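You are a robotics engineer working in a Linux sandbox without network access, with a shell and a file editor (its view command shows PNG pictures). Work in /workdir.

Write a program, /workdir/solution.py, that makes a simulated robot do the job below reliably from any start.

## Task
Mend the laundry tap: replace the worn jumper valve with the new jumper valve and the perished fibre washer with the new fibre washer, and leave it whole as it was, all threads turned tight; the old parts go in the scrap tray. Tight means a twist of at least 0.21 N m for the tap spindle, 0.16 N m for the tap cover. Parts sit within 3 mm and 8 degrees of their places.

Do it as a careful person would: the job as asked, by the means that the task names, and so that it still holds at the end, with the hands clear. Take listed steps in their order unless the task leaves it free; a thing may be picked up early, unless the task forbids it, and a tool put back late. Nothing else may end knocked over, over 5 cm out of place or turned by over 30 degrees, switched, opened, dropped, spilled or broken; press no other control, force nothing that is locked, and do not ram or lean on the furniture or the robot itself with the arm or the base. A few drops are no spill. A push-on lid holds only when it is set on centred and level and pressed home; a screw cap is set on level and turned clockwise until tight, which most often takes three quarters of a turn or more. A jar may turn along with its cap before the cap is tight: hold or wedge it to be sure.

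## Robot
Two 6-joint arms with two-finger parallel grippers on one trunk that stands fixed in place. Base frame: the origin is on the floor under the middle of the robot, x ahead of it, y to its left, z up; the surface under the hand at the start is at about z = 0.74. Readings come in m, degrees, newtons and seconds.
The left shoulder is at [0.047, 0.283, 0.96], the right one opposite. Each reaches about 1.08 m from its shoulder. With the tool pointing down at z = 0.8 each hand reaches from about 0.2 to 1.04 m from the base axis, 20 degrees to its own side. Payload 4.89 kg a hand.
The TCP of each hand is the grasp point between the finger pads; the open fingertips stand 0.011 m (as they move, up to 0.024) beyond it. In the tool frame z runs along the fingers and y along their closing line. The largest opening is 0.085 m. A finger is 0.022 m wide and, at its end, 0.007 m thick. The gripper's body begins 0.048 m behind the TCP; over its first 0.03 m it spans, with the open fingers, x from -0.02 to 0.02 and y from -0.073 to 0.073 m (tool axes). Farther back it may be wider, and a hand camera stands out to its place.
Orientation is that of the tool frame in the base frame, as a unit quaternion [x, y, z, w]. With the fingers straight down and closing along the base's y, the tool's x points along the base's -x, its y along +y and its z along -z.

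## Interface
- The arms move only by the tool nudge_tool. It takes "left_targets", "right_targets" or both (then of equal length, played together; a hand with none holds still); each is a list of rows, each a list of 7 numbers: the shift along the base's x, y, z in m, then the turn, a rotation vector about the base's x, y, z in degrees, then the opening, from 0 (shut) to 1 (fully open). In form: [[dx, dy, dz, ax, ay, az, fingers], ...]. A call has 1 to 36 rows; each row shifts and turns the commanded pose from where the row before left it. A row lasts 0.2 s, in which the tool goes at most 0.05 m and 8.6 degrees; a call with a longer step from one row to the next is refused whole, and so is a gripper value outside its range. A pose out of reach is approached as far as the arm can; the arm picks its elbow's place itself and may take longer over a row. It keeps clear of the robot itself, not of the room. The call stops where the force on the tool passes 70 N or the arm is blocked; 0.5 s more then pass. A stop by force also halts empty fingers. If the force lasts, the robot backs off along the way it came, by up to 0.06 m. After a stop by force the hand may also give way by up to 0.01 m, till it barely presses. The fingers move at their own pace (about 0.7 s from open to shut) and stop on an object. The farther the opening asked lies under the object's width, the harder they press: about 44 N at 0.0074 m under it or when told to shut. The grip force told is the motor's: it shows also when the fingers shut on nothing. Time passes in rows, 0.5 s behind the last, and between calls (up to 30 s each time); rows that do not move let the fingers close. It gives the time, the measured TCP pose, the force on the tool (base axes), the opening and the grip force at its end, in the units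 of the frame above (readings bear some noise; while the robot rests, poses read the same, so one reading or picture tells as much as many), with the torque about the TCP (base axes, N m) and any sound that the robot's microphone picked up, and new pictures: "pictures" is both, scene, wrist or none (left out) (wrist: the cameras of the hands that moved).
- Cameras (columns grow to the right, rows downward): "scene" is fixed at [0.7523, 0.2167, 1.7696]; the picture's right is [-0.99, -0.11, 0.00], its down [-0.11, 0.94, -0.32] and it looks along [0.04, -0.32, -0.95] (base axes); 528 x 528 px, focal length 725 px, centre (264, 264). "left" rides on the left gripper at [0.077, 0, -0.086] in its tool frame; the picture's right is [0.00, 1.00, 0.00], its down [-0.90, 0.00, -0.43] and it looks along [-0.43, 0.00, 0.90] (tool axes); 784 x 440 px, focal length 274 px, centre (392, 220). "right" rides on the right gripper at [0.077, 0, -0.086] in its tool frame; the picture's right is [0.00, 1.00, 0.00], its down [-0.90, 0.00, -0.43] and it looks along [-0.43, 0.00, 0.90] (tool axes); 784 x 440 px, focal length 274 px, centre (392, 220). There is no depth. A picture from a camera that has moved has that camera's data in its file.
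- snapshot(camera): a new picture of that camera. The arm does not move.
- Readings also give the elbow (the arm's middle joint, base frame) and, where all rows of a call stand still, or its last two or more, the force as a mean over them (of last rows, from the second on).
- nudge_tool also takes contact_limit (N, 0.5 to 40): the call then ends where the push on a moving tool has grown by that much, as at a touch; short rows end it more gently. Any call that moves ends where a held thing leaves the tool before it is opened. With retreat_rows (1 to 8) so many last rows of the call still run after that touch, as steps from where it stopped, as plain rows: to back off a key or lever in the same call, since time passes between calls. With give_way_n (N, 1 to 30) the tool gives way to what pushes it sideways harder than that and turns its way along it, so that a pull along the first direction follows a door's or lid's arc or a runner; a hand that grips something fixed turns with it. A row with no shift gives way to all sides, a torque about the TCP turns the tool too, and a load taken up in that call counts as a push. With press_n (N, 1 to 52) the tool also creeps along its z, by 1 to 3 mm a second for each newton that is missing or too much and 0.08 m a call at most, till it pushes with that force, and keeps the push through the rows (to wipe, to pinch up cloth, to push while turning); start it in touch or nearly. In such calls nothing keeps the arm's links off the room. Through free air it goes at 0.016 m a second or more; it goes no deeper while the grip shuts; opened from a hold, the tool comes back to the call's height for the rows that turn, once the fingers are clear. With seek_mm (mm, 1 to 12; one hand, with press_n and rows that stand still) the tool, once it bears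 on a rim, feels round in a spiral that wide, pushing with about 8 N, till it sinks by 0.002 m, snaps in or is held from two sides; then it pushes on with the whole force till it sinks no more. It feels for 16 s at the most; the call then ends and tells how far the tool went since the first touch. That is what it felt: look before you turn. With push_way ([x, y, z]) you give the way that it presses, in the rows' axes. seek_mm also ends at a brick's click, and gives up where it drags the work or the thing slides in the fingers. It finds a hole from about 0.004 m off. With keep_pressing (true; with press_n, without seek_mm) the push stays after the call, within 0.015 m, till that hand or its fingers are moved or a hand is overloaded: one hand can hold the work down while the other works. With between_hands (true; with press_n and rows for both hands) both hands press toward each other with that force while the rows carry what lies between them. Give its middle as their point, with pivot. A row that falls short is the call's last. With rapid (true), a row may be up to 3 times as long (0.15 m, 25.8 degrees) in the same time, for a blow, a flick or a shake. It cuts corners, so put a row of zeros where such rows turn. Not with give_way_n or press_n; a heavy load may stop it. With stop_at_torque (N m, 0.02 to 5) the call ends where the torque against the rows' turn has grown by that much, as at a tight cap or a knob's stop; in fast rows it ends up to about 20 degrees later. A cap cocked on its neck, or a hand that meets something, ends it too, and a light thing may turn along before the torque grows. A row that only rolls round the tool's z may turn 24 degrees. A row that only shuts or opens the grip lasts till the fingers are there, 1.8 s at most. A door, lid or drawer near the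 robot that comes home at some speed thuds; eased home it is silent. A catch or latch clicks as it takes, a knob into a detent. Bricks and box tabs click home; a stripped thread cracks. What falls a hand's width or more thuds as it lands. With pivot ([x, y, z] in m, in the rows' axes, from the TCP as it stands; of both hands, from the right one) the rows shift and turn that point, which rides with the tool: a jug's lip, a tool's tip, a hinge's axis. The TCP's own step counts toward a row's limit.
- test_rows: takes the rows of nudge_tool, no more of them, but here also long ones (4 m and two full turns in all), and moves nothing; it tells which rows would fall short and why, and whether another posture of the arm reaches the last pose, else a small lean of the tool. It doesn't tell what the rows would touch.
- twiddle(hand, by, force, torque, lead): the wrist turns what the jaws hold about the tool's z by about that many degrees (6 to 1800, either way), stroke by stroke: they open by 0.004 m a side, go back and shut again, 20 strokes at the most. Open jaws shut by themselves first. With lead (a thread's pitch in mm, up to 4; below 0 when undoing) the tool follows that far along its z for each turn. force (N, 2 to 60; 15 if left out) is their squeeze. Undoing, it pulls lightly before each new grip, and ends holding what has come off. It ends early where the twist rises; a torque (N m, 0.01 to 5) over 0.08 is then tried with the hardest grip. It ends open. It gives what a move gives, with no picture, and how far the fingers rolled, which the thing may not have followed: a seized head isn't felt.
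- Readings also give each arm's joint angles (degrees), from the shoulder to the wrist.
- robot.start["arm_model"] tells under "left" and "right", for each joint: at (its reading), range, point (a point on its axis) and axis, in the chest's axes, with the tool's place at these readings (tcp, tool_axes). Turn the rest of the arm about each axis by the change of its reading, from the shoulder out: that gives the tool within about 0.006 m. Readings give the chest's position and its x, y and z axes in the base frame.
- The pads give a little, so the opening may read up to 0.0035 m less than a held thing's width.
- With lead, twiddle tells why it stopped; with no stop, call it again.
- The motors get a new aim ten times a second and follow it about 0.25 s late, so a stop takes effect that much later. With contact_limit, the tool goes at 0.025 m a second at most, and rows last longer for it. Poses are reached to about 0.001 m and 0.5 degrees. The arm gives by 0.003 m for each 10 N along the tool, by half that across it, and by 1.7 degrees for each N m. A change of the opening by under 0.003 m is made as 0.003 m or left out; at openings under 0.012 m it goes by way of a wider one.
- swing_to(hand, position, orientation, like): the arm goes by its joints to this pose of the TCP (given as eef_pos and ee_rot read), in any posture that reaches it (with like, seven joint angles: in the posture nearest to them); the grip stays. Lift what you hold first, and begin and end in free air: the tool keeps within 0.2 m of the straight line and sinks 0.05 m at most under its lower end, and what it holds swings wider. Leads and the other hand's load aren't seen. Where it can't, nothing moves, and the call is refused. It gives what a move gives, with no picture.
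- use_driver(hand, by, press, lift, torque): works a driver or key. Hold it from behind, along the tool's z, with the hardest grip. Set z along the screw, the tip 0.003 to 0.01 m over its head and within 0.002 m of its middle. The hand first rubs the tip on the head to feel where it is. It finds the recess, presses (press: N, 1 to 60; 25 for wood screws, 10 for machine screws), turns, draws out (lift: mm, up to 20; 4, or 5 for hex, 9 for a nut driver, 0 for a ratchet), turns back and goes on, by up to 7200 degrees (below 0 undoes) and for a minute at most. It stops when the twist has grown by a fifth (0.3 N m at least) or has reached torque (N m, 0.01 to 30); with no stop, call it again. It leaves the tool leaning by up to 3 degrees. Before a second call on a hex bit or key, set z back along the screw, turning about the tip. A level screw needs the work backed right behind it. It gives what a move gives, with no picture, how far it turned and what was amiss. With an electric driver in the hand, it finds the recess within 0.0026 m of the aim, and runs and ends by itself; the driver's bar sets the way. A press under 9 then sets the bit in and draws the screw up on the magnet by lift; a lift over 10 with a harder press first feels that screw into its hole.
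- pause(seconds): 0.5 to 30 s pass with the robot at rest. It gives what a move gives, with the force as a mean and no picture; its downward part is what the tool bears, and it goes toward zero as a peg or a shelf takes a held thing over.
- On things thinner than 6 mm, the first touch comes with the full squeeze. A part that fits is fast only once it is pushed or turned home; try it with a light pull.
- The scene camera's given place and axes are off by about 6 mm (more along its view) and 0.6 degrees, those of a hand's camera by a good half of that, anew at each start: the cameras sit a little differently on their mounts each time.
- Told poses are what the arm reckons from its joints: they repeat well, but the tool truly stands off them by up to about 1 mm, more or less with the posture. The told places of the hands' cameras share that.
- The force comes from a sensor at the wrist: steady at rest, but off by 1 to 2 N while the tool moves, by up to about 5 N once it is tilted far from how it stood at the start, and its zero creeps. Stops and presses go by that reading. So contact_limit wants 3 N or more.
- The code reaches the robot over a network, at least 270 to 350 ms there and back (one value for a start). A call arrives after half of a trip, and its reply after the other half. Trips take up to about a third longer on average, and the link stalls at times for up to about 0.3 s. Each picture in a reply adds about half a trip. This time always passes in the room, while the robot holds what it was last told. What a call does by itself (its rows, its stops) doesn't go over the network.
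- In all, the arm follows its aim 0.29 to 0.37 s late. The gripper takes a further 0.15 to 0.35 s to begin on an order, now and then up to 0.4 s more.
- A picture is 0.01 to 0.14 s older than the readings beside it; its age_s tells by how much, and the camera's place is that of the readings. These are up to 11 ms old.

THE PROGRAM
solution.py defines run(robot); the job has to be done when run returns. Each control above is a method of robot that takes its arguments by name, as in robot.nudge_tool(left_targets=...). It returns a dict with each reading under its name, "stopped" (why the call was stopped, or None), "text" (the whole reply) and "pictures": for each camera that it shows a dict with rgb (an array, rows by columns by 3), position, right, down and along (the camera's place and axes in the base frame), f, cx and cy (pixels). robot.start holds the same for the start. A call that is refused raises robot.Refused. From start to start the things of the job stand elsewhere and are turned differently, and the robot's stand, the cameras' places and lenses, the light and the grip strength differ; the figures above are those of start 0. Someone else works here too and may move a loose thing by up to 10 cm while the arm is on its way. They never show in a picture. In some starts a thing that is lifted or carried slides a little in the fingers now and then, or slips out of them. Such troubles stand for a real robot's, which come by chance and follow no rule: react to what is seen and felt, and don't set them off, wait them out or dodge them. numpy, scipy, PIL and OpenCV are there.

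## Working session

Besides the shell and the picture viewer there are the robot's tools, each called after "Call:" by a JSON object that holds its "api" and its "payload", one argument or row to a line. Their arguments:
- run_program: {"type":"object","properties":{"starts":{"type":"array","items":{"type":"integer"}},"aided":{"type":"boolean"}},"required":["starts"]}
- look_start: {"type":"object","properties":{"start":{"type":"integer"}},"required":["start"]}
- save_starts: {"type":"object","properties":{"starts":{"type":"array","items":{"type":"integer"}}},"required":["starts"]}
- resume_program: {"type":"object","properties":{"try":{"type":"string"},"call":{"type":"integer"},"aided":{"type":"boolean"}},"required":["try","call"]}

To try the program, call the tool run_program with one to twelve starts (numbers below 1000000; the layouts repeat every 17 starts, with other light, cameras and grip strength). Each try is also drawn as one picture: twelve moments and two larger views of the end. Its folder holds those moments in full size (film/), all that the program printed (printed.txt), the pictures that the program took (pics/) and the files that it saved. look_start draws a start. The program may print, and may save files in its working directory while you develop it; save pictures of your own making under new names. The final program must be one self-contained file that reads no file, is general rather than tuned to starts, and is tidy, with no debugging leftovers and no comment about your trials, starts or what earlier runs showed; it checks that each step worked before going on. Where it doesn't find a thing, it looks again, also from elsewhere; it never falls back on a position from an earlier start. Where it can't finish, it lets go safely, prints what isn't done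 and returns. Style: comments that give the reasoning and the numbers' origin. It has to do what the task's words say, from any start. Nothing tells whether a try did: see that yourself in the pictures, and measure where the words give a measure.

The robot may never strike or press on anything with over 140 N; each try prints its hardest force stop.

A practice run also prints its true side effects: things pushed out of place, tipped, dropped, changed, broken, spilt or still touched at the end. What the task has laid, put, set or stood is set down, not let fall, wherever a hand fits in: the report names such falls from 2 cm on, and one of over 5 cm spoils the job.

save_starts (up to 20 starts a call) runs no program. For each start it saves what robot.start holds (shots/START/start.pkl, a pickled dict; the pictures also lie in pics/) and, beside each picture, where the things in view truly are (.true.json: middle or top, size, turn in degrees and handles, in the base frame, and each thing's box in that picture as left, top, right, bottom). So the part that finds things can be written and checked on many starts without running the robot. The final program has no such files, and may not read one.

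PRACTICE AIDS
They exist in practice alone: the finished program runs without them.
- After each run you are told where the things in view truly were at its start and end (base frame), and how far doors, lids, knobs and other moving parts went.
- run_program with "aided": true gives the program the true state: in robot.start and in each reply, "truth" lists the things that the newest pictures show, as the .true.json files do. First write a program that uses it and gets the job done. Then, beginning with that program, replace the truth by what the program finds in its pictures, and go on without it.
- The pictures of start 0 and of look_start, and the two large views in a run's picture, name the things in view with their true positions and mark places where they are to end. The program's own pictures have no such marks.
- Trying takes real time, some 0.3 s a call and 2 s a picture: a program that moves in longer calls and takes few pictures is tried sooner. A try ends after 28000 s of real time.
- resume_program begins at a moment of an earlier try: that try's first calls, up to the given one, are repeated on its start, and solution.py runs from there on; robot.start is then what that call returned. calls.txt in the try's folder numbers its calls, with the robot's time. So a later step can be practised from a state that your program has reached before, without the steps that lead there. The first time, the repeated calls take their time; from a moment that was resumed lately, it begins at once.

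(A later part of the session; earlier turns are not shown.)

Call:
{"api": "run_program", "payload": {
  "starts": [252,253,254,255,256,257,258,259,260,261,262,263],
  "aided": true
}}

```text
start 252: the program ran to its end; ended at 521 s after 174 calls; force stops 0; side effects: none; picture: runs/034_start252/film.png
truly, at the start (base frame, m): jumper valve middle [0.621, -0.112, 0.767], turned -74.0 degrees; fibre washer middle [0.555, -0.068, 0.76], turned -180.0 degrees; cross handle middle [0.82, -0.118, 0.875], turned -180.0 degrees; tap cover middle [0.82, -0.118, 0.838], turned 180.0 degrees; tap button middle [0.82, -0.118, 0.891], turned -180.0 degrees; tap scrap top [0.642, -0.252, 0.753], turned 81.0 degrees; tap leaflet middle [0.756, -0.473, 0.873], turned -175.0 degrees; apricot towel middle [0.364, -0.12, 0.759], its own corners [[0.454, -0.034, 0.747], [0.271, -0.038, 0.747], [0.283, -0.215, 0.792], [0.456, -0.222, 0.747]], 30% lying open; scrap tray middle [0.642, -0.252, 0.76], turned 81.0 degrees; towel basket middle [0.365, -0.128, 0.757], turned -180.0 degrees
truly, at the end (base frame, m): 
Setback: forced drop of tap button
Setback: no way was found to take the tap button and set it down
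Setback: no way was found to take the tap button and set it down
Setback: no way was found to take the tap button and set it down
Stopped, as the tap button couldn't be brought to its place. Not done: take off the tap button; take off the cross handle; take off the tap cover; tak

start 253: the program ran to its end; ended at 1357 s after 683 calls; force stops 0; side effects: none; picture: runs/034_start253/film.png
truly, at the start (base frame, m): jumper valve middle [0.481, -0.162, 0.757], turned 99.0 degrees; fibre washer middle [0.555, -0.118, 0.76], turned -180.0 degrees; cross handle middle [0.82, -0.168, 0.875], turned -180.0 degrees; tap spindle middle [0.82, -0.168, 0.858], turned -180.0 degrees; tap cover middle [0.82, -0.168, 0.838], turned 180.0 degrees; tap button middle [0.82, -0.168, 0.891], turned -180.0 degrees; tap scrap top [0.592, -0.3, 0.753], turned 89.0 degrees; tap leaflet middle [0.785, -0.515, 0.873], turned -180.0 degrees; scrap tray middle [0.592, -0.3, 0.76], turned 89.0 degrees
truly, at the end (base frame, m): jumper valve middle [0.821, -0.168, 0.833], turned 41.0 degrees; fibre washer middle [0.82, -0.168, 0.831], turned 180.0 degrees; cross handle middle [0.82, -0.168, 0.875], turned 90.0 degrees; tap spindle middle [0.82, -0.168, 0.858], turned -124.0 degrees; tap cover middle [0.82, -0.168, 0.838], turned -123.0 degrees; tap button middle [0.82, -0.168, 0.891], turned -5.0 degrees; worn jumper valve middle [0.623, -0.301, 0.771], turned -179.0 degrees; perished fibre washer middle [0.579, -0.3, 0.754], turned 135.0 degrees; tap scrap top [0.592, -0.3, 0.753], turned 88.0 degrees; scrap tray middle [0.592, -0.3, 0.76], turned 88.0 degrees; tap leaflet middle [0.785, -0.515, 0.873], turned -180.0 degrees; tap body middle [0.839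, -0.168, 0.79], turned -180.0 degrees; tap board middle [0.82, -0.193, 0.753], turned 180.0 degrees; apricot towel middle [0.364, -0.17, 0.759], its own corners [[0.454, -0.084, 0.747], [0.27, -0.088, 0.747], [0.283, -0.265, 0.792], [0.456, -0.272, 0.747]], 30% lying open; towel basket middle [0.365, -0.178, 0.757], turned -180.0 degrees
Setback: forced drop of tap button
Setback: forced drop of cross handle
The tap is mended.

start 254: the program ran to its end; ended at 1305 s after 639 calls; force stops 0; side effects: none; picture: runs/034_start254/film.png
truly, at the start (base frame, m): jumper valve middle [0.646, -0.131, 0.767], turned -80.0 degrees; fibre washer middle [0.555, -0.068, 0.76], turned -180.0 degrees; cross handle middle [0.82, -0.118, 0.875], turned -180.0 degrees; tap cover middle [0.82, -0.118, 0.838], turned 180.0 degrees; tap button middle [0.82, -0.118, 0.891], turned -180.0 degrees; tap scrap top [0.564, -0.242, 0.753], turned -153.0 degrees; scrap tray middle [0.564, -0.242, 0.76], turned -153.0 degrees; apricot towel middle [0.364, -0.12, 0.759], its own corners [[0.454, -0.034, 0.747], [0.271, -0.038, 0.747], [0.283, -0.215, 0.792], [0.456, -0.222, 0.747]], 30% lying open; towel basket middle [0.365, -0.128, 0.757], turned -180.0 degrees
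truly, at the end (base frame, m): jumper valve middle [0.82, -0.119, 0.833], turned -80.0 degrees; fibre washer middle [0.821, -0.118, 0.831], turned 180.0 degrees; cross handle middle [0.821, -0.118, 0.875], turned 180.0 degrees; tap spindle middle [0.82, -0.118, 0.858], turned -124.0 degrees; tap cover middle [0.82, -0.118, 0.838], turned -5.0 degrees; tap button middle [0.82, -0.118, 0.891], turned -179.0 degrees; worn jumper valve middle [0.551, -0.215, 0.771], turned -180.0 degrees; perished fibre washer middle [0.569, -0.252, 0.754], turned 166.0 degrees; tap scrap top [0.564, -0.242, 0.753], turned -153.0 degrees; scrap tray middle [0.564, -0.242, 0.76], turned -153.0 degrees; apricot towel middle [0.364, -0.12, 0.759], its own corners [[0.454, -0.034, 0.747], [0.271, -0.038, 0.747], [0.283, -0.215, 0.792], [0.456, -0.222, 0.747]], 30% lying open; towel basket middle [0.365, -0.128, 0.757], turned -180.0 degrees; tap body middle [0.839, -0.118, 0.79], turned 180.0 degrees; tap board middle [0.82, -0.143, 0.753], turned 180.0 degrees; tap leaflet middle [0.913, -0.4, 0.873], turned -180.0 degrees
Setback: forced drop of tap cover
Setback: forced drop of perished fibre washer
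The tap is mended.

start 255: the program ran to its end; ended at 1540 s after 758 calls; force stops 1, the hardest at 96 N; side effects: none; picture: runs/034_start255/film.png
truly, at the start (base frame, m): jumper valve middle [0.699, -0.196, 0.767], turned -31.0 degrees; fibre washer middle [0.555, -0.018, 0.76], turned -180.0 degrees; cross handle middle [0.82, -0.068, 0.875], turned -180.0 degrees; tap spindle middle [0.82, -0.068, 0.858], turned -180.0 degrees; tap cover middle [0.82, -0.068, 0.838], turned 180.0 degrees; tap button middle [0.82, -0.068, 0.891], turned -180.0 degrees; tap scrap top [0.593, -0.2, 0.753], turned 76.0 degrees; scrap tray middle [0.593, -0.2, 0.76], turned 76.0 degrees; apricot towel middle [0.364, -0.07, 0.759], its own corners [[0.454, 0.016, 0.747], [0.271, 0.012, 0.747], [0.283, -0.165, 0.792], [0.456, -0.172, 0.747]], 30% lying open; towel basket middle [0.365, -0.078, 0.757], turned -180.0 degrees; tap body middle [0.839, -0.068, 0.79], turned 180.0 degrees
truly, at the end (base frame, m): jumper valve middle [0.82, -0.067, 0.833], turned -19.0 degrees; fibre washer middle [0.821, -0.068, 0.831], turned -172.0 degrees; cross handle middle [0.82, -0.069, 0.875], turned 1.0 degrees; tap spindle middle [0.82, -0.068, 0.858], turned 176.0 degrees; tap cover middle [0.82, -0.068, 0.838], turned -121.0 degrees; tap button middle [0.82, -0.068, 0.891], turned -180.0 degrees; worn jumper valve middle [0.564, -0.193, 0.771], turned 180.0 degrees; perished fibre washer middle [0.605, -0.203, 0.754], turned -150.0 degrees; tap scrap top [0.593, -0.2, 0.753], turned 76.0 degrees; scrap tray middle [0.593, -0.2, 0.76], turned 76.0 degrees; tap body middle [0.839, -0.068, 0.79], turned 180.0 degrees; tap board middle [0.82, -0.093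, 0.753], turned 180.0 degrees; apricot towel middle [0.364, -0.07, 0.759], its own corners [[0.454, 0.016, 0.747], [0.271, 0.012, 0.747], [0.283, -0.165, 0.792], [0.456, -0.172, 0.747]], 30% lying open; towel basket middle [0.365, -0.078, 0.757], turned -180.0 degrees; tap leaflet middle [0.903, -0.37, 0.873], turned 174.0 degrees
Setback: forced drop of tap spindle
Setback: the place for the tap spindle isn't as it was
Setback: the fibre washer doesn't go into its place
Setback: forced drop of cross handle
The tap is mended.

start 256: the program ran to its end; ended at 1284 s after 653 calls; force stops 0; side effects: none; picture: runs/034_start256/film.png
truly, at the start (base frame, m): jumper valve middle [0.605, -0.036, 0.767], turned -142.0 degrees; fibre washer middle [0.555, -0.068, 0.76], turned -180.0 degrees; cross handle middle [0.82, -0.118, 0.875], turned -180.0 degrees; tap cover middle [0.82, -0.118, 0.838], turned 180.0 degrees; tap button middle [0.82, -0.118, 0.891], turned -180.0 degrees; tap scrap top [0.563, -0.214, 0.753], turned 98.0 degrees; scrap tray middle [0.563, -0.214, 0.76], turned 98.0 degrees; tap leaflet middle [0.794, -0.461, 0.873], turned 179.0 degrees
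truly, at the end (base frame, m): jumper valve middle [0.82, -0.118, 0.833], turned -142.0 degrees; fibre washer middle [0.821, -0.118, 0.831], turned -178.0 degrees; cross handle middle [0.82, -0.118, 0.875], turned -180.0 degrees; tap cover middle [0.82, -0.118, 0.838], turned -121.0 degrees; tap button middle [0.82, -0.118, 0.891], turned -180.0 degrees; worn jumper valve middle [0.591, -0.207, 0.771], turned -178.0 degrees; perished fibre washer middle [0.55, -0.215, 0.754], turned 135.0 degrees; tap scrap top [0.563, -0.214, 0.753], turned 98.0 degrees; scrap tray middle [0.563, -0.214, 0.76], turned 98.0 degrees; apricot towel middle [0.364, -0.12, 0.759], its own corners [[0.454, -0.034, 0.747], [0.271, -0.038, 0.747], [0.283, -0.215, 0.792], [0.456, -0.222, 0.747]], 30% lying open; towel basket middle [0.365, -0.128, 0.757], turned -180.0 degrees; tap body middle [0.839, -0.118, 0.79], turned -180.0 degrees; tap board middle [0.82, -0.143, 0.753], turned 180.0 degrees; tap leaflet middle [0.794, -0.461, 0.873], turned 179.0 degrees
Setback: forced drop of tap spindle
Setback: forced drop of worn jumper valve
The tap is mended.

start 257: the program ran to its end; ended at 1410 s after 691 calls; force stops 0; side effects: none; picture: runs/034_start257/film.png
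truly, at the start (base frame, m): jumper valve middle [0.76, -0.265, 0.767], turned -115.0 degrees; fibre washer middle [0.555, -0.118, 0.76], turned -180.0 degrees; cross handle middle [0.82, -0.168, 0.875], turned -180.0 degrees; tap cover middle [0.82, -0.168, 0.838], turned 180.0 degrees; tap button middle [0.82, -0.168, 0.891], turned -180.0 degrees; tap scrap top [0.559, -0.225, 0.753], turned 163.0 degrees; scrap tray middle [0.559, -0.225, 0.76], turned 163.0 degrees; apricot towel middle [0.364, -0.17, 0.759], its own corners [[0.454, -0.084, 0.747], [0.271, -0.088, 0.747], [0.283, -0.265, 0.792], [0.456, -0.272, 0.747]], 30% lying open
truly, at the end (base frame, m): jumper valve middle [0.82, -0.169, 0.833], turned -113.0 degrees; fibre washer middle [0.82, -0.168, 0.831], turned 151.0 degrees; cross handle middle [0.82, -0.168, 0.875], turned -180.0 degrees; tap cover middle [0.82, -0.168, 0.838], turned -121.0 degrees; tap button middle [0.82, -0.168, 0.891], turned -180.0 degrees; worn jumper valve middle [0.568, -0.197, 0.771], turned -179.0 degrees; perished fibre washer middle [0.555, -0.238, 0.754], turned -151.0 degrees; tap scrap top [0.559, -0.225, 0.753], turned 163.0 degrees; scrap tray middle [0.559, -0.225, 0.76], turned 163.0 degrees; apricot towel middle [0.364, -0.17, 0.759], its own corners [[0.454, -0.084, 0.747], [0.271, -0.088, 0.747], [0.283, -0.265, 0.792], [0.456, -0.272, 0.747]], 30% lying open; towel basket middle [0.365, -0.178, 0.757], turned -180.0 degrees; tap body middle [0.839, -0.168, 0.79], turned 180.0 degrees; tap board middle [0.82, -0.193, 0.753], turned 180.0 degrees; tap leaflet middle [0.748, -0.527, 0.873], turned 163.0 degrees
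Setback: forced drop of perished fibre washer
Setback: forced drop of tap spindle
The tap is mended.

start 258: the program ran to its end; ended at 1526 s after 748 calls; force stops 0; side effects: none; picture: runs/034_start258/film.png
truly, at the start (base frame, m): jumper valve middle [0.65, -0.15, 0.767], turned -98.0 degrees; fibre washer middle [0.555, -0.068, 0.76], turned -180.0 degrees; cross handle middle [0.82, -0.118, 0.875], turned -180.0 degrees; tap cover middle [0.82, -0.118, 0.838], turned 180.0 degrees; tap button middle [0.82, -0.118, 0.891], turned -180.0 degrees; tap scrap top [0.558, -0.198, 0.753], turned 180.0 degrees; tap leaflet middle [0.728, -0.429, 0.873], turned 177.0 degrees
truly, at the end (base frame, m): jumper valve middle [0.813, -0.121, 0.833], turned -166.0 degrees; fibre washer middle [0.812, -0.12, 0.831], turned 180.0 degrees; cross handle middle [0.812, -0.12, 0.875], turned 180.0 degrees; tap spindle middle [0.812, -0.12, 0.858], turned -126.0 degrees; tap cover middle [0.812, -0.12, 0.838], turned -126.0 degrees; tap button middle [0.812, -0.12, 0.891], turned -178.0 degrees; worn jumper valve middle [0.558, -0.168, 0.771], turned -180.0 degrees; perished fibre washer middle [0.558, -0.21, 0.754], turned 135.0 degrees; tap scrap top [0.558, -0.198, 0.753], turned 180.0 degrees; scrap tray middle [0.558, -0.198, 0.76], turned 180.0 degrees; tap leaflet middle [0.728, -0.429, 0.873], turned 177.0 degrees; apricot towel middle [0.364, -0.12, 0.759], its own corners [[0.454, -0.034, 0.747], [0.271, -0.038, 0.747], [0.283, -0.215, 0.792], [0.456, -0.222, 0.747]], 30% lying open; towel basket middle [0.365, -0.128, 0.757], turned -180.0 degrees; tap body middle [0.831, -0.12, 0.79], turned 180.0 degrees; tap board middle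 [0.82, -0.143, 0.753], turned 180.0 degrees
Setback: forced drop of cross handle
Setback: forced drop of jumper valve
Setback: the fingers met something on the way to the jumper valve
Setback: the fingers met something on the way to the jumper valve
Setback: the tap spindle doesn't go into its place
The tap is mended.

start 259: the program ran to its end; ended at 1343 s after 659 calls; force stops 0; side effects: none; picture: runs/034_start259/film.png
truly, at the start (base frame, m): jumper valve middle [0.842, -0.261, 0.767], turned 52.0 degrees; fibre washer middle [0.555, -0.118, 0.76], turned -180.0 degrees; cross handle middle [0.82, -0.168, 0.875], turned -180.0 degrees; tap spindle middle [0.82, -0.168, 0.858], turned -180.0 degrees; tap cover middle [0.82, -0.168, 0.838], turned 180.0 degrees; tap button middle [0.82, -0.168, 0.891], turned -180.0 degrees; tap scrap top [0.699, -0.306, 0.753], turned 92.0 degrees; tap leaflet middle [0.694, -0.549, 0.873], turned 162.0 degrees; scrap tray middle [0.699, -0.306, 0.76], turned 92.0 degrees
truly, at the end (base frame, m): fibre washer middle [0.821, -0.168, 0.831], turned 165.0 degrees; cross handle middle [0.82, -0.168, 0.875], turned -179.0 degrees; tap spindle middle [0.82, -0.168, 0.858], turned -125.0 degrees; tap cover middle [0.82, -0.168, 0.838], turned -122.0 degrees; tap button middle [0.82, -0.168, 0.891], turned -180.0 degrees; worn jumper valve middle [0.73, -0.304, 0.771], turned -180.0 degrees; perished fibre washer middle [0.687, -0.306, 0.754], turned 136.0 degrees; tap scrap top [0.699, -0.306, 0.753], turned 92.0 degrees; scrap tray middle [0.699, -0.306, 0.76], turned 92.0 degrees; tap leaflet middle [0.694, -0.549, 0.873], turned 162.0 degrees; tap body middle [0.839, -0.168, 0.79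], turned 180.0 degrees; tap board middle [0.82, -0.193, 0.753], turned 180.0 degrees; apricot towel middle [0.364, -0.17, 0.759], its own corners [[0.454, -0.084, 0.747], [0.271, -0.088, 0.747], [0.283, -0.265, 0.792], [0.456, -0.272, 0.747]], 30% lying open
Setback: forced drop of jumper valve
Setback: forced drop of fibre washer
Setback: the fibre washer is no longer where it was
The tap is mended.

start 260: the program ran to its end; ended at 1190 s after 617 calls; force stops 0; side effects: none; picture: runs/034_start260/film.png
truly, at the start (base frame, m): jumper valve middle [0.666, -0.131, 0.767], turned -4.0 degrees; fibre washer middle [0.555, -0.068, 0.76], turned -180.0 degrees; cross handle middle [0.82, -0.118, 0.875], turned -180.0 degrees; tap cover middle [0.82, -0.118, 0.838], turned 180.0 degrees; tap button middle [0.82, -0.118, 0.891], turned -180.0 degrees; tap scrap top [0.645, -0.246, 0.753], turned 117.0 degrees; scrap tray middle [0.645, -0.246, 0.76], turned 117.0 degrees
truly, at the end (base frame, m): jumper valve middle [0.821, -0.119, 0.833], turned -4.0 degrees; fibre washer middle [0.782, -0.107, 0.776], turned -29.0 degrees; cross handle middle [0.82, -0.118, 0.875], turned -180.0 degrees; tap cover middle [0.821, -0.118, 0.838], turned -121.0 degrees; tap button middle [0.821, -0.118, 0.891], turned -178.0 degrees; worn jumper valve middle [0.672, -0.232, 0.771], turned -180.0 degrees; perished fibre washer middle [0.635, -0.253, 0.754], turned 164.0 degrees; tap scrap top [0.645, -0.246, 0.753], turned 117.0 degrees; scrap tray middle [0.645, -0.246, 0.76], turned 117.0 degrees; tap leaflet middle [0.825, -0.443, 0.873], turned 176.0 degrees; tap body middle [0.839, -0.118, 0.79], turned 180.0 degrees; tap board middle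 [0.82, -0.143, 0.753], turned 180.0 degrees; apricot towel middle [0.364, -0.12, 0.759], its own corners [[0.454, -0.034, 0.747], [0.271, -0.038, 0.747], [0.283, -0.215, 0.792], [0.456, -0.222, 0.747]], 30% lying open; towel basket middle [0.365, -0.128, 0.757], turned -180.0 degrees
Setback: forced drop of tap spindle
Setback: forced drop of tap button
The tap is mended.

start 261: the program ran to its end; ended at 1180 s after 619 calls; force stops 0; side effects: none; picture: runs/034_start261/film.png
truly, at the start (base frame, m): jumper valve middle [0.845, -0.26, 0.767], turned -13.0 degrees; fibre washer middle [0.555, -0.118, 0.76], turned -180.0 degrees; cross handle middle [0.82, -0.168, 0.875], turned -180.0 degrees; tap cover middle [0.82, -0.168, 0.838], turned 180.0 degrees; tap button middle [0.82, -0.168, 0.891], turned -180.0 degrees; tap scrap top [0.603, -0.268, 0.753], turned 31.0 degrees; scrap tray middle [0.603, -0.268, 0.76], turned 31.0 degrees; tap leaflet middle [0.809, -0.512, 0.873], turned 172.0 degrees
truly, at the end (base frame, m): jumper valve middle [0.82, -0.169, 0.833], turned -13.0 degrees; fibre washer middle [0.82, -0.169, 0.831], turned -172.0 degrees; cross handle middle [0.82, -0.169, 0.875], turned 180.0 degrees; tap cover middle [0.82, -0.168, 0.838], turned -121.0 degrees; tap button middle [0.82, -0.168, 0.891], turned 179.0 degrees; worn jumper valve middle [0.588, -0.242, 0.771], turned -177.0 degrees; perished fibre washer middle [0.609, -0.278, 0.754], turned 165.0 degrees; tap scrap top [0.603, -0.268, 0.753], turned 31.0 degrees; scrap tray middle [0.603, -0.268, 0.76], turned 31.0 degrees; tap body middle [0.839, -0.168, 0.79], turned 180.0 degrees; tap board middle [0.82, -0.193, 0.753], turned 180.0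 degrees; apricot towel middle [0.364, -0.17, 0.759], its own corners [[0.454, -0.084, 0.747], [0.271, -0.088, 0.747], [0.283, -0.265, 0.792], [0.456, -0.272, 0.747]], 30% lying open; towel basket middle [0.365, -0.178, 0.757], turned -180.0 degrees; tap leaflet middle [0.809, -0.512, 0.873], turned 172.0 degrees
Setback: forced drop of worn jumper valve
Setback: forced drop of tap cover
The tap is mended.

start 262: the program ran to its end; ended at 1325 s after 637 calls; force stops 0; side effects: none; picture: runs/034_start262/film.png
truly, at the start (base frame, m): jumper valve middle [0.567, -0.299, 0.767], turned -126.0 degrees; fibre washer middle [0.555, -0.168, 0.76], turned -180.0 degrees; cross handle middle [0.82, -0.218, 0.875], turned -180.0 degrees; tap cover middle [0.82, -0.218, 0.838], turned 180.0 degrees; tap button middle [0.82, -0.218, 0.891], turned -180.0 degrees; tap scrap top [0.654, -0.24, 0.753], turned -7.0 degrees; tap leaflet middle [0.779, -0.597, 0.873], turned -166.0 degrees; apricot towel middle [0.364, -0.22, 0.759], its own corners [[0.454, -0.134, 0.747], [0.271, -0.138, 0.747], [0.283, -0.315, 0.792], [0.456, -0.322, 0.747]], 30% lying open
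truly, at the end (base frame, m): jumper valve middle [0.82, -0.218, 0.833], turned -126.0 degrees; fibre washer middle [0.82, -0.218, 0.831], turned 164.0 degrees; cross handle middle [0.821, -0.218, 0.875], turned 0.0 degrees; tap cover middle [0.82, -0.218, 0.838], turned 17.0 degrees; tap button middle [0.82, -0.218, 0.891], turned -179.0 degrees; worn jumper valve middle [0.657, -0.21, 0.771], turned -180.0 degrees; perished fibre washer middle [0.652, -0.252, 0.754], turned 135.0 degrees; tap scrap top [0.654, -0.24, 0.753], turned -7.0 degrees; scrap tray middle [0.654, -0.24, 0.76], turned -7.0 degrees; tap body middle [0.839, -0.218, 0.79], turned 180.0 degrees; tap board middle [0.82, -0.243, 0.753], turned 180.0 degrees; apricot towel middle [0.364, -0.22, 0.759], its own corners [[0.454, -0.134, 0.747], [0.271, -0.138, 0.747], [0.283, -0.315, 0.792], [0.456, -0.322, 0.747]], 30% lying open; towel basket middle [0.365, -0.228, 0.757], turned -180.0 degrees; tap leaflet middle [0.779, -0.597, 0.873], turned -166.0 degrees
Setback: forced drop of tap cover
Setback: forced drop of cross handle
The tap is mended.

start 263: the program ran to its end; ended at 1148 s after 605 calls; force stops 0; side effects: none; picture: runs/034_start263/film.png
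truly, at the start (base frame, m): jumper valve middle [0.774, -0.243, 0.767], turned -109.0 degrees; fibre washer middle [0.555, -0.068, 0.76], turned -180.0 degrees; cross handle middle [0.82, -0.118, 0.875], turned -180.0 degrees; tap spindle middle [0.82, -0.118, 0.858], turned -180.0 degrees; tap cover middle [0.82, -0.118, 0.838], turned 180.0 degrees; tap button middle [0.82, -0.118, 0.891], turned -180.0 degrees; tap scrap top [0.613, -0.231, 0.753], turned 91.0 degrees; tap leaflet middle [0.755, -0.495, 0.873], turned -166.0 degrees; scrap tray middle [0.613, -0.231, 0.76], turned 91.0 degrees
truly, at the end (base frame, m): jumper valve middle [0.82, -0.118, 0.833], turned -109.0 degrees; fibre washer middle [0.82, -0.118, 0.831], turned 179.0 degrees; cross handle middle [0.82, -0.118, 0.875], turned -180.0 degrees; tap spindle middle [0.82, -0.118, 0.858], turned -125.0 degrees; tap cover middle [0.82, -0.118, 0.838], turned -120.0 degrees; tap button middle [0.82, -0.118, 0.891], turned 149.0 degrees; worn jumper valve middle [0.643, -0.23, 0.771], turned -179.0 degrees; perished fibre washer middle [0.601, -0.232, 0.754], turned 136.0 degrees; tap scrap top [0.613, -0.231, 0.753], turned 91.0 degrees; scrap tray middle [0.613, -0.231, 0.76], turned 91.0 degrees; tap body middle [0.839, -0.118, 0.79], turned -179.0 degrees; tap board middle [0.82, -0.143, 0.753], turned 180.0 degrees; tap leaflet middle [0.755, -0.495, 0.873], turned -166.0 degrees; apricot towel middle [0.364, -0.12, 0.759], its own corners [[0.454, -0.034, 0.747], [0.271, -0.038, 0.747], [0.283, -0.215, 0.792], [0.456, -0.222, 0.747]], 30% lying open; towel basket middle [0.365, -0.128, 0.757], turned -180.0 degrees
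Setback: forced drop of tap cover
Setback: forced drop of tap button
The tap is mended.
```

```bash
cd /workdir; f(){ grep -v "stroke\|follow\|   feel" runs/034_start$1/log.txt | grep -A$2 "$3" | cut -c1-200; }; echo 252; f 252 22 FORCED; echo 260; f 260 40 "===== fit fibre washer"
```

```text
252
 108.3 FORCED DROP ('tap button', 'off') [-41.0 -58.6 202.4] yaw 0 F [-0.8 0.5 0.4] Tz -0.01 w 22.9
Setback: forced drop of tap button
 109.8 recover [-41.0 -58.6 202.4] yaw 0 F [-0.5 0.7 0.4] Tz 0.00 w 0.0
 127.4    seen? False tap button [351.78 0.15 2112.60 0.00] at [-1.0 1.2 132.3] tilt 7 yaw -1 ERR [-0.5 0.3 -3.8] true tilt 0
 127.4    seen? False tap button [266.76 0.41 1477.40 0.00] at [1.4 -0.9 127.4] tilt 20 yaw 118 ERR [0.1 0.4 -9.0] true tilt 0
 151.3 stock tray ('[0.642 -0.252 0.749]', 81) leaflet ('[0.744 -0.380 0.740]', 4) cpu 2.2
 151.3    seen? True tap button [425.12 0.62 481.54 0.94] at [-17.6 -233.0 2.2] tilt 172 yaw 178 ERR [-17.3 -234.1 -145.9] true tilt 0
 164.1    seen? True tap button [386.70 0.69 701.88 0.92] at [-17.1 -232.8 1.2] tilt 179 yaw 177 ERR [-17.0 -233.1 -146.9] true tilt 0
 164.1    seen? True tap button [386.70 0.69 701.88 0.92] at [-17.1 -232.8 1.2] tilt 179 yaw 177 ERR [-17.0 -233.1 -146.9] true tilt 0
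 164.1 found tap button at [-17.0 -232.8 3.0] tilt 180 yaw -180 ERR [-17.0 -233.2 -145.1] true tilt 0 cpu 7.8
 209.7 SHOVED tap button [2.3 -209.4 19.0] yaw 30 F [0.6 1.3 2.3] Tz -0.04 w 0.0 cpu 2
 219.5    seen? True tap button [409.44 0.69 860.31 0.91] at [24.3 -210.6 1.6] tilt 176 yaw -179 ERR [0.1 -0.4 -1.5] true tilt 180
 219.5    seen? True tap button [418.03 0.71 858.49 0.90] at [24.1 -211.0 1.6] tilt 179 yaw -180 ERR [0.2 -0.4 -1.5] true tilt 180
 219.5 found tap button at [24.2 -210.9 3.0] tilt 180 yaw -180 ERR [0.1 -0.3 -0.1] true tilt 180 cpu 1.2
 263.2 SHOVED tap button [8.9 -207.3 18.9] yaw -0 F [-1.4 -0.5 1.9] Tz 0.04 w 0.0 cpu 2
 274.1    seen? False tap button [439.36 0.06 1090.55 0.35] at [46.4 -198.2 1.9] tilt 171 yaw 179 ERR [8.7 3.7 -1.2] true tilt 180
 274.1    seen? True tap button [448.66 0.68 1078.46 0.88] at [36.8 -203.1 1.9] tilt 179 yaw -179 ERR [-0.2 -0.5 -1.2] true tilt 180
 274.1 found tap button at [36.8 -203.0 3.0] tilt 180 yaw -180 ERR [-0.3 -0.4 -0.1] true tilt 180 cpu 1.2
 319.1 SHOVED tap button [33.7 -192.0 17.2] yaw 0 F [0.4 1.1 1.9] Tz -0.03 w 0.0 cpu 2
 329.4    seen? False tap button [448.69 0.14 1091.26 0.51] at [58.7 -196.3 2.8] tilt 171 yaw 180 ERR [22.1 7.0 -0.2] true tilt 180
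 329.4    seen? True tap button [445.30 0.70 1080.12 0.86] at [55.7 -201.1 1.9] tilt 179 yaw 121 ERR [18.7 1.4 -1.2] true tilt 180
 329.4 found tap button at [55.7 -201.1 3.0] tilt 180 yaw -180 ERR [18.7 1.5 -0.1] true tilt 180 cpu 1.2
 371.3 SHOVED tap button [59.8 -190.3 16.2] yaw 0 F [-0.4 0.6 1.8] Tz 0.03 w 0.0 cpu 3
260
 552.4 ===== fit fibre washer
 564.1    seen? True fibre washer [1090.71 0.68 3376.06 0.94] at [-265.0 49.8 9.6] tilt 0 yaw -57 ERR [0.2 0.0 0.2] true tilt 0
 564.1    seen? True fibre washer [1094.62 0.68 3376.58 0.94] at [-265.0 49.9 9.7] tilt 1 yaw -58 ERR [0.3 0.0 0.3] true tilt 0
 564.1 found fibre washer at [-265.0 49.9 10.0] tilt 0 yaw 0 ERR [0.3 0.0 0.6] true tilt 0 cpu 0.8
 569.1    still True red tol 4 near 344 best 344
 577.5    closed [-264.9 49.7 28.3] yaw -0 F [0.5 -0.2 0.3] Tz -0.01 w 37.6
 583.5    still True red tol 2 near 335 best 335
 583.5    still True None tol 4 near 892 best 892
 593.0    sent {'press_n': 8, 'seek_mm': 3} it sank and bears again, or is held from two side [1.1 0.3 98.7] yaw -0 F [-0.4 -1.2 -0.2] Tz 0.00 w 37.6 ['the right tool went since the first touch: [0.00
 606.3    seen? True fibre washer [1201.17 0.58 4541.79 0.80] at [0.5 0.4 80.8] tilt 0 yaw -0 ERR [-0.2 0.6 0.4] true tilt 0
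 606.3    seen? True fibre washer [1201.17 0.58 4541.79 0.80] at [0.5 0.4 80.8] tilt 0 yaw -0 ERR [-0.2 0.6 0.4] true tilt 0
 606.3 found fibre washer at [0.6 0.5 80.7] tilt 0 yaw -0 ERR [-0.2 0.6 0.3] true tilt 0 cpu 1.6
 606.3 ===== fit tap spindle
 616.9    seen? True tap spindle [1309.82 0.61 5668.57 0.84] at [-121.1 30.4 0.1] tilt 0 yaw 150 ERR [0.1 0.5 0.2] true tilt 0
 616.9 found tap spindle at [-121.2 30.3 0.0] tilt 0 yaw 150 ERR [0.1 0.5 0.1] true tilt 0 cpu 0.3
 626.1    seen? True jumper valve [446.10 0.47 1519.92 0.72] at [0.9 -0.8 66.3] tilt 0 yaw -4 ERR [0.1 0.5 0.2] true tilt 0
 626.1 found jumper valve at [0.8 -0.7 66.0] tilt 0 yaw -0 ERR [0.1 0.5 -0.0] true tilt 0 cpu 0.6
 630.9    still True brass tol 4 near 236 best 236
 641.5    closed [-121.0 30.3 35.6] yaw -0 F [0.2 -0.9 0.3] Tz 0.01 w 28.4
 649.4    sent {}  [-19.0 4.4 203.4] yaw 150 F [0.2 -0.1 -0.1] Tz 0.00 w 34.0 ['heard: thud']
 649.4 FORCED DROP ('tap spindle', 'on') [-19.0 4.4 203.4] yaw 150 F [0.2 -0.1 -0.1] Tz 0.00 w 34.0
Setback: forced drop of tap spindle
 651.3 recover [-19.0 4.5 203.3] yaw 150 F [0.0 -0.2 -0.2] Tz 0.00 w 0.0
 668.8    seen? False tap spindle [1314.14 0.06 5677.10 0.35] at [-123.4 28.3 0.7] tilt 4 yaw 153 ERR [-6.3 10.9 20.7] true tilt 90
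 668.8    seen? True tap spindle [1350.12 0.43 4640.81 0.81] at [-81.5 20.7 14.0] tilt 90 yaw -93 ERR [-0.1 -0.2 0.2] true tilt 90
 668.8 found tap spindle at [-81.7 21.1 14.5] tilt 90 yaw -119 ERR [-0.4 0.2 0.6] true tilt 90 cpu 5.5
 668.8 plan grip [-101.6 19.9 25.8] yaw 4 lean [1 -18] pitch 72 open 49 place [-287.6 -88.5 23.7] yaw -105 lean [58 -16] tilt 12
 681.0    still True brass tol 4 near 368 best 368
 691.7    closed [-101.6 19.9 26.4] yaw 4 F [0.5 -0.1 0.9] Tz 0.00 w 32.8
 715.4    seen? False tap spindle [1408.90 0.14 5350.16 0.77] at [-286.6 -84.5 1.7] tilt 14 yaw 72 ERR [1.7 4.2 0.9] true tilt 0
 715.4    seen? True tap spindle [1413.21 0.57 5364.64 0.83] at [-285.4 -81.5 0.0] tilt 0 yaw 15 ERR [-0.2 -0.3 0.1] true tilt 0
 715.4 found tap spindle at [-285.5 -81.5 0.0] tilt 0 yaw 15 ERR [-0.2 -0.3 0.1] true tilt 0 cpu 4.8
 729.8    seen? True jumper valve [446.97 0.50 1537.23 0.81] at [0.7 -0.7 66.1] tilt 0 yaw -4 ERR [-0.1 0.5 0.1] true tilt 0
 729.8 found jumper valve at [0.7 -0.7 66.0] tilt 0 yaw -0 ERR [-0.1 0.5 -0.0] true tilt 0 cpu 0.5
 734.9    still True brass tol 4 near 218 best 218
 748.2    closed [-285.5 -82.3 35.7] yaw -15 F [1.0 0.3 0.2] Tz 0.00 w 28.4
 758.9    still True brass tol 2 near 348 best 348
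 758.9    still True None tol 4 near 670 best 670
 767.4    closed [-0.2 0.3 116.5] yaw 150 F [0.2 -0.3 0.1] Tz 0.01 w 28.4
 779.7    closed [0.0 0.2 115.8] yaw 150 F [0.3 -0.3 -0.1] Tz -0.01 w 28.4
 794.2    closed [-0.2 -0.1 113.9] yaw 150 F [0.1 -1.0 0.0] Tz -0.01 w 28.4
```

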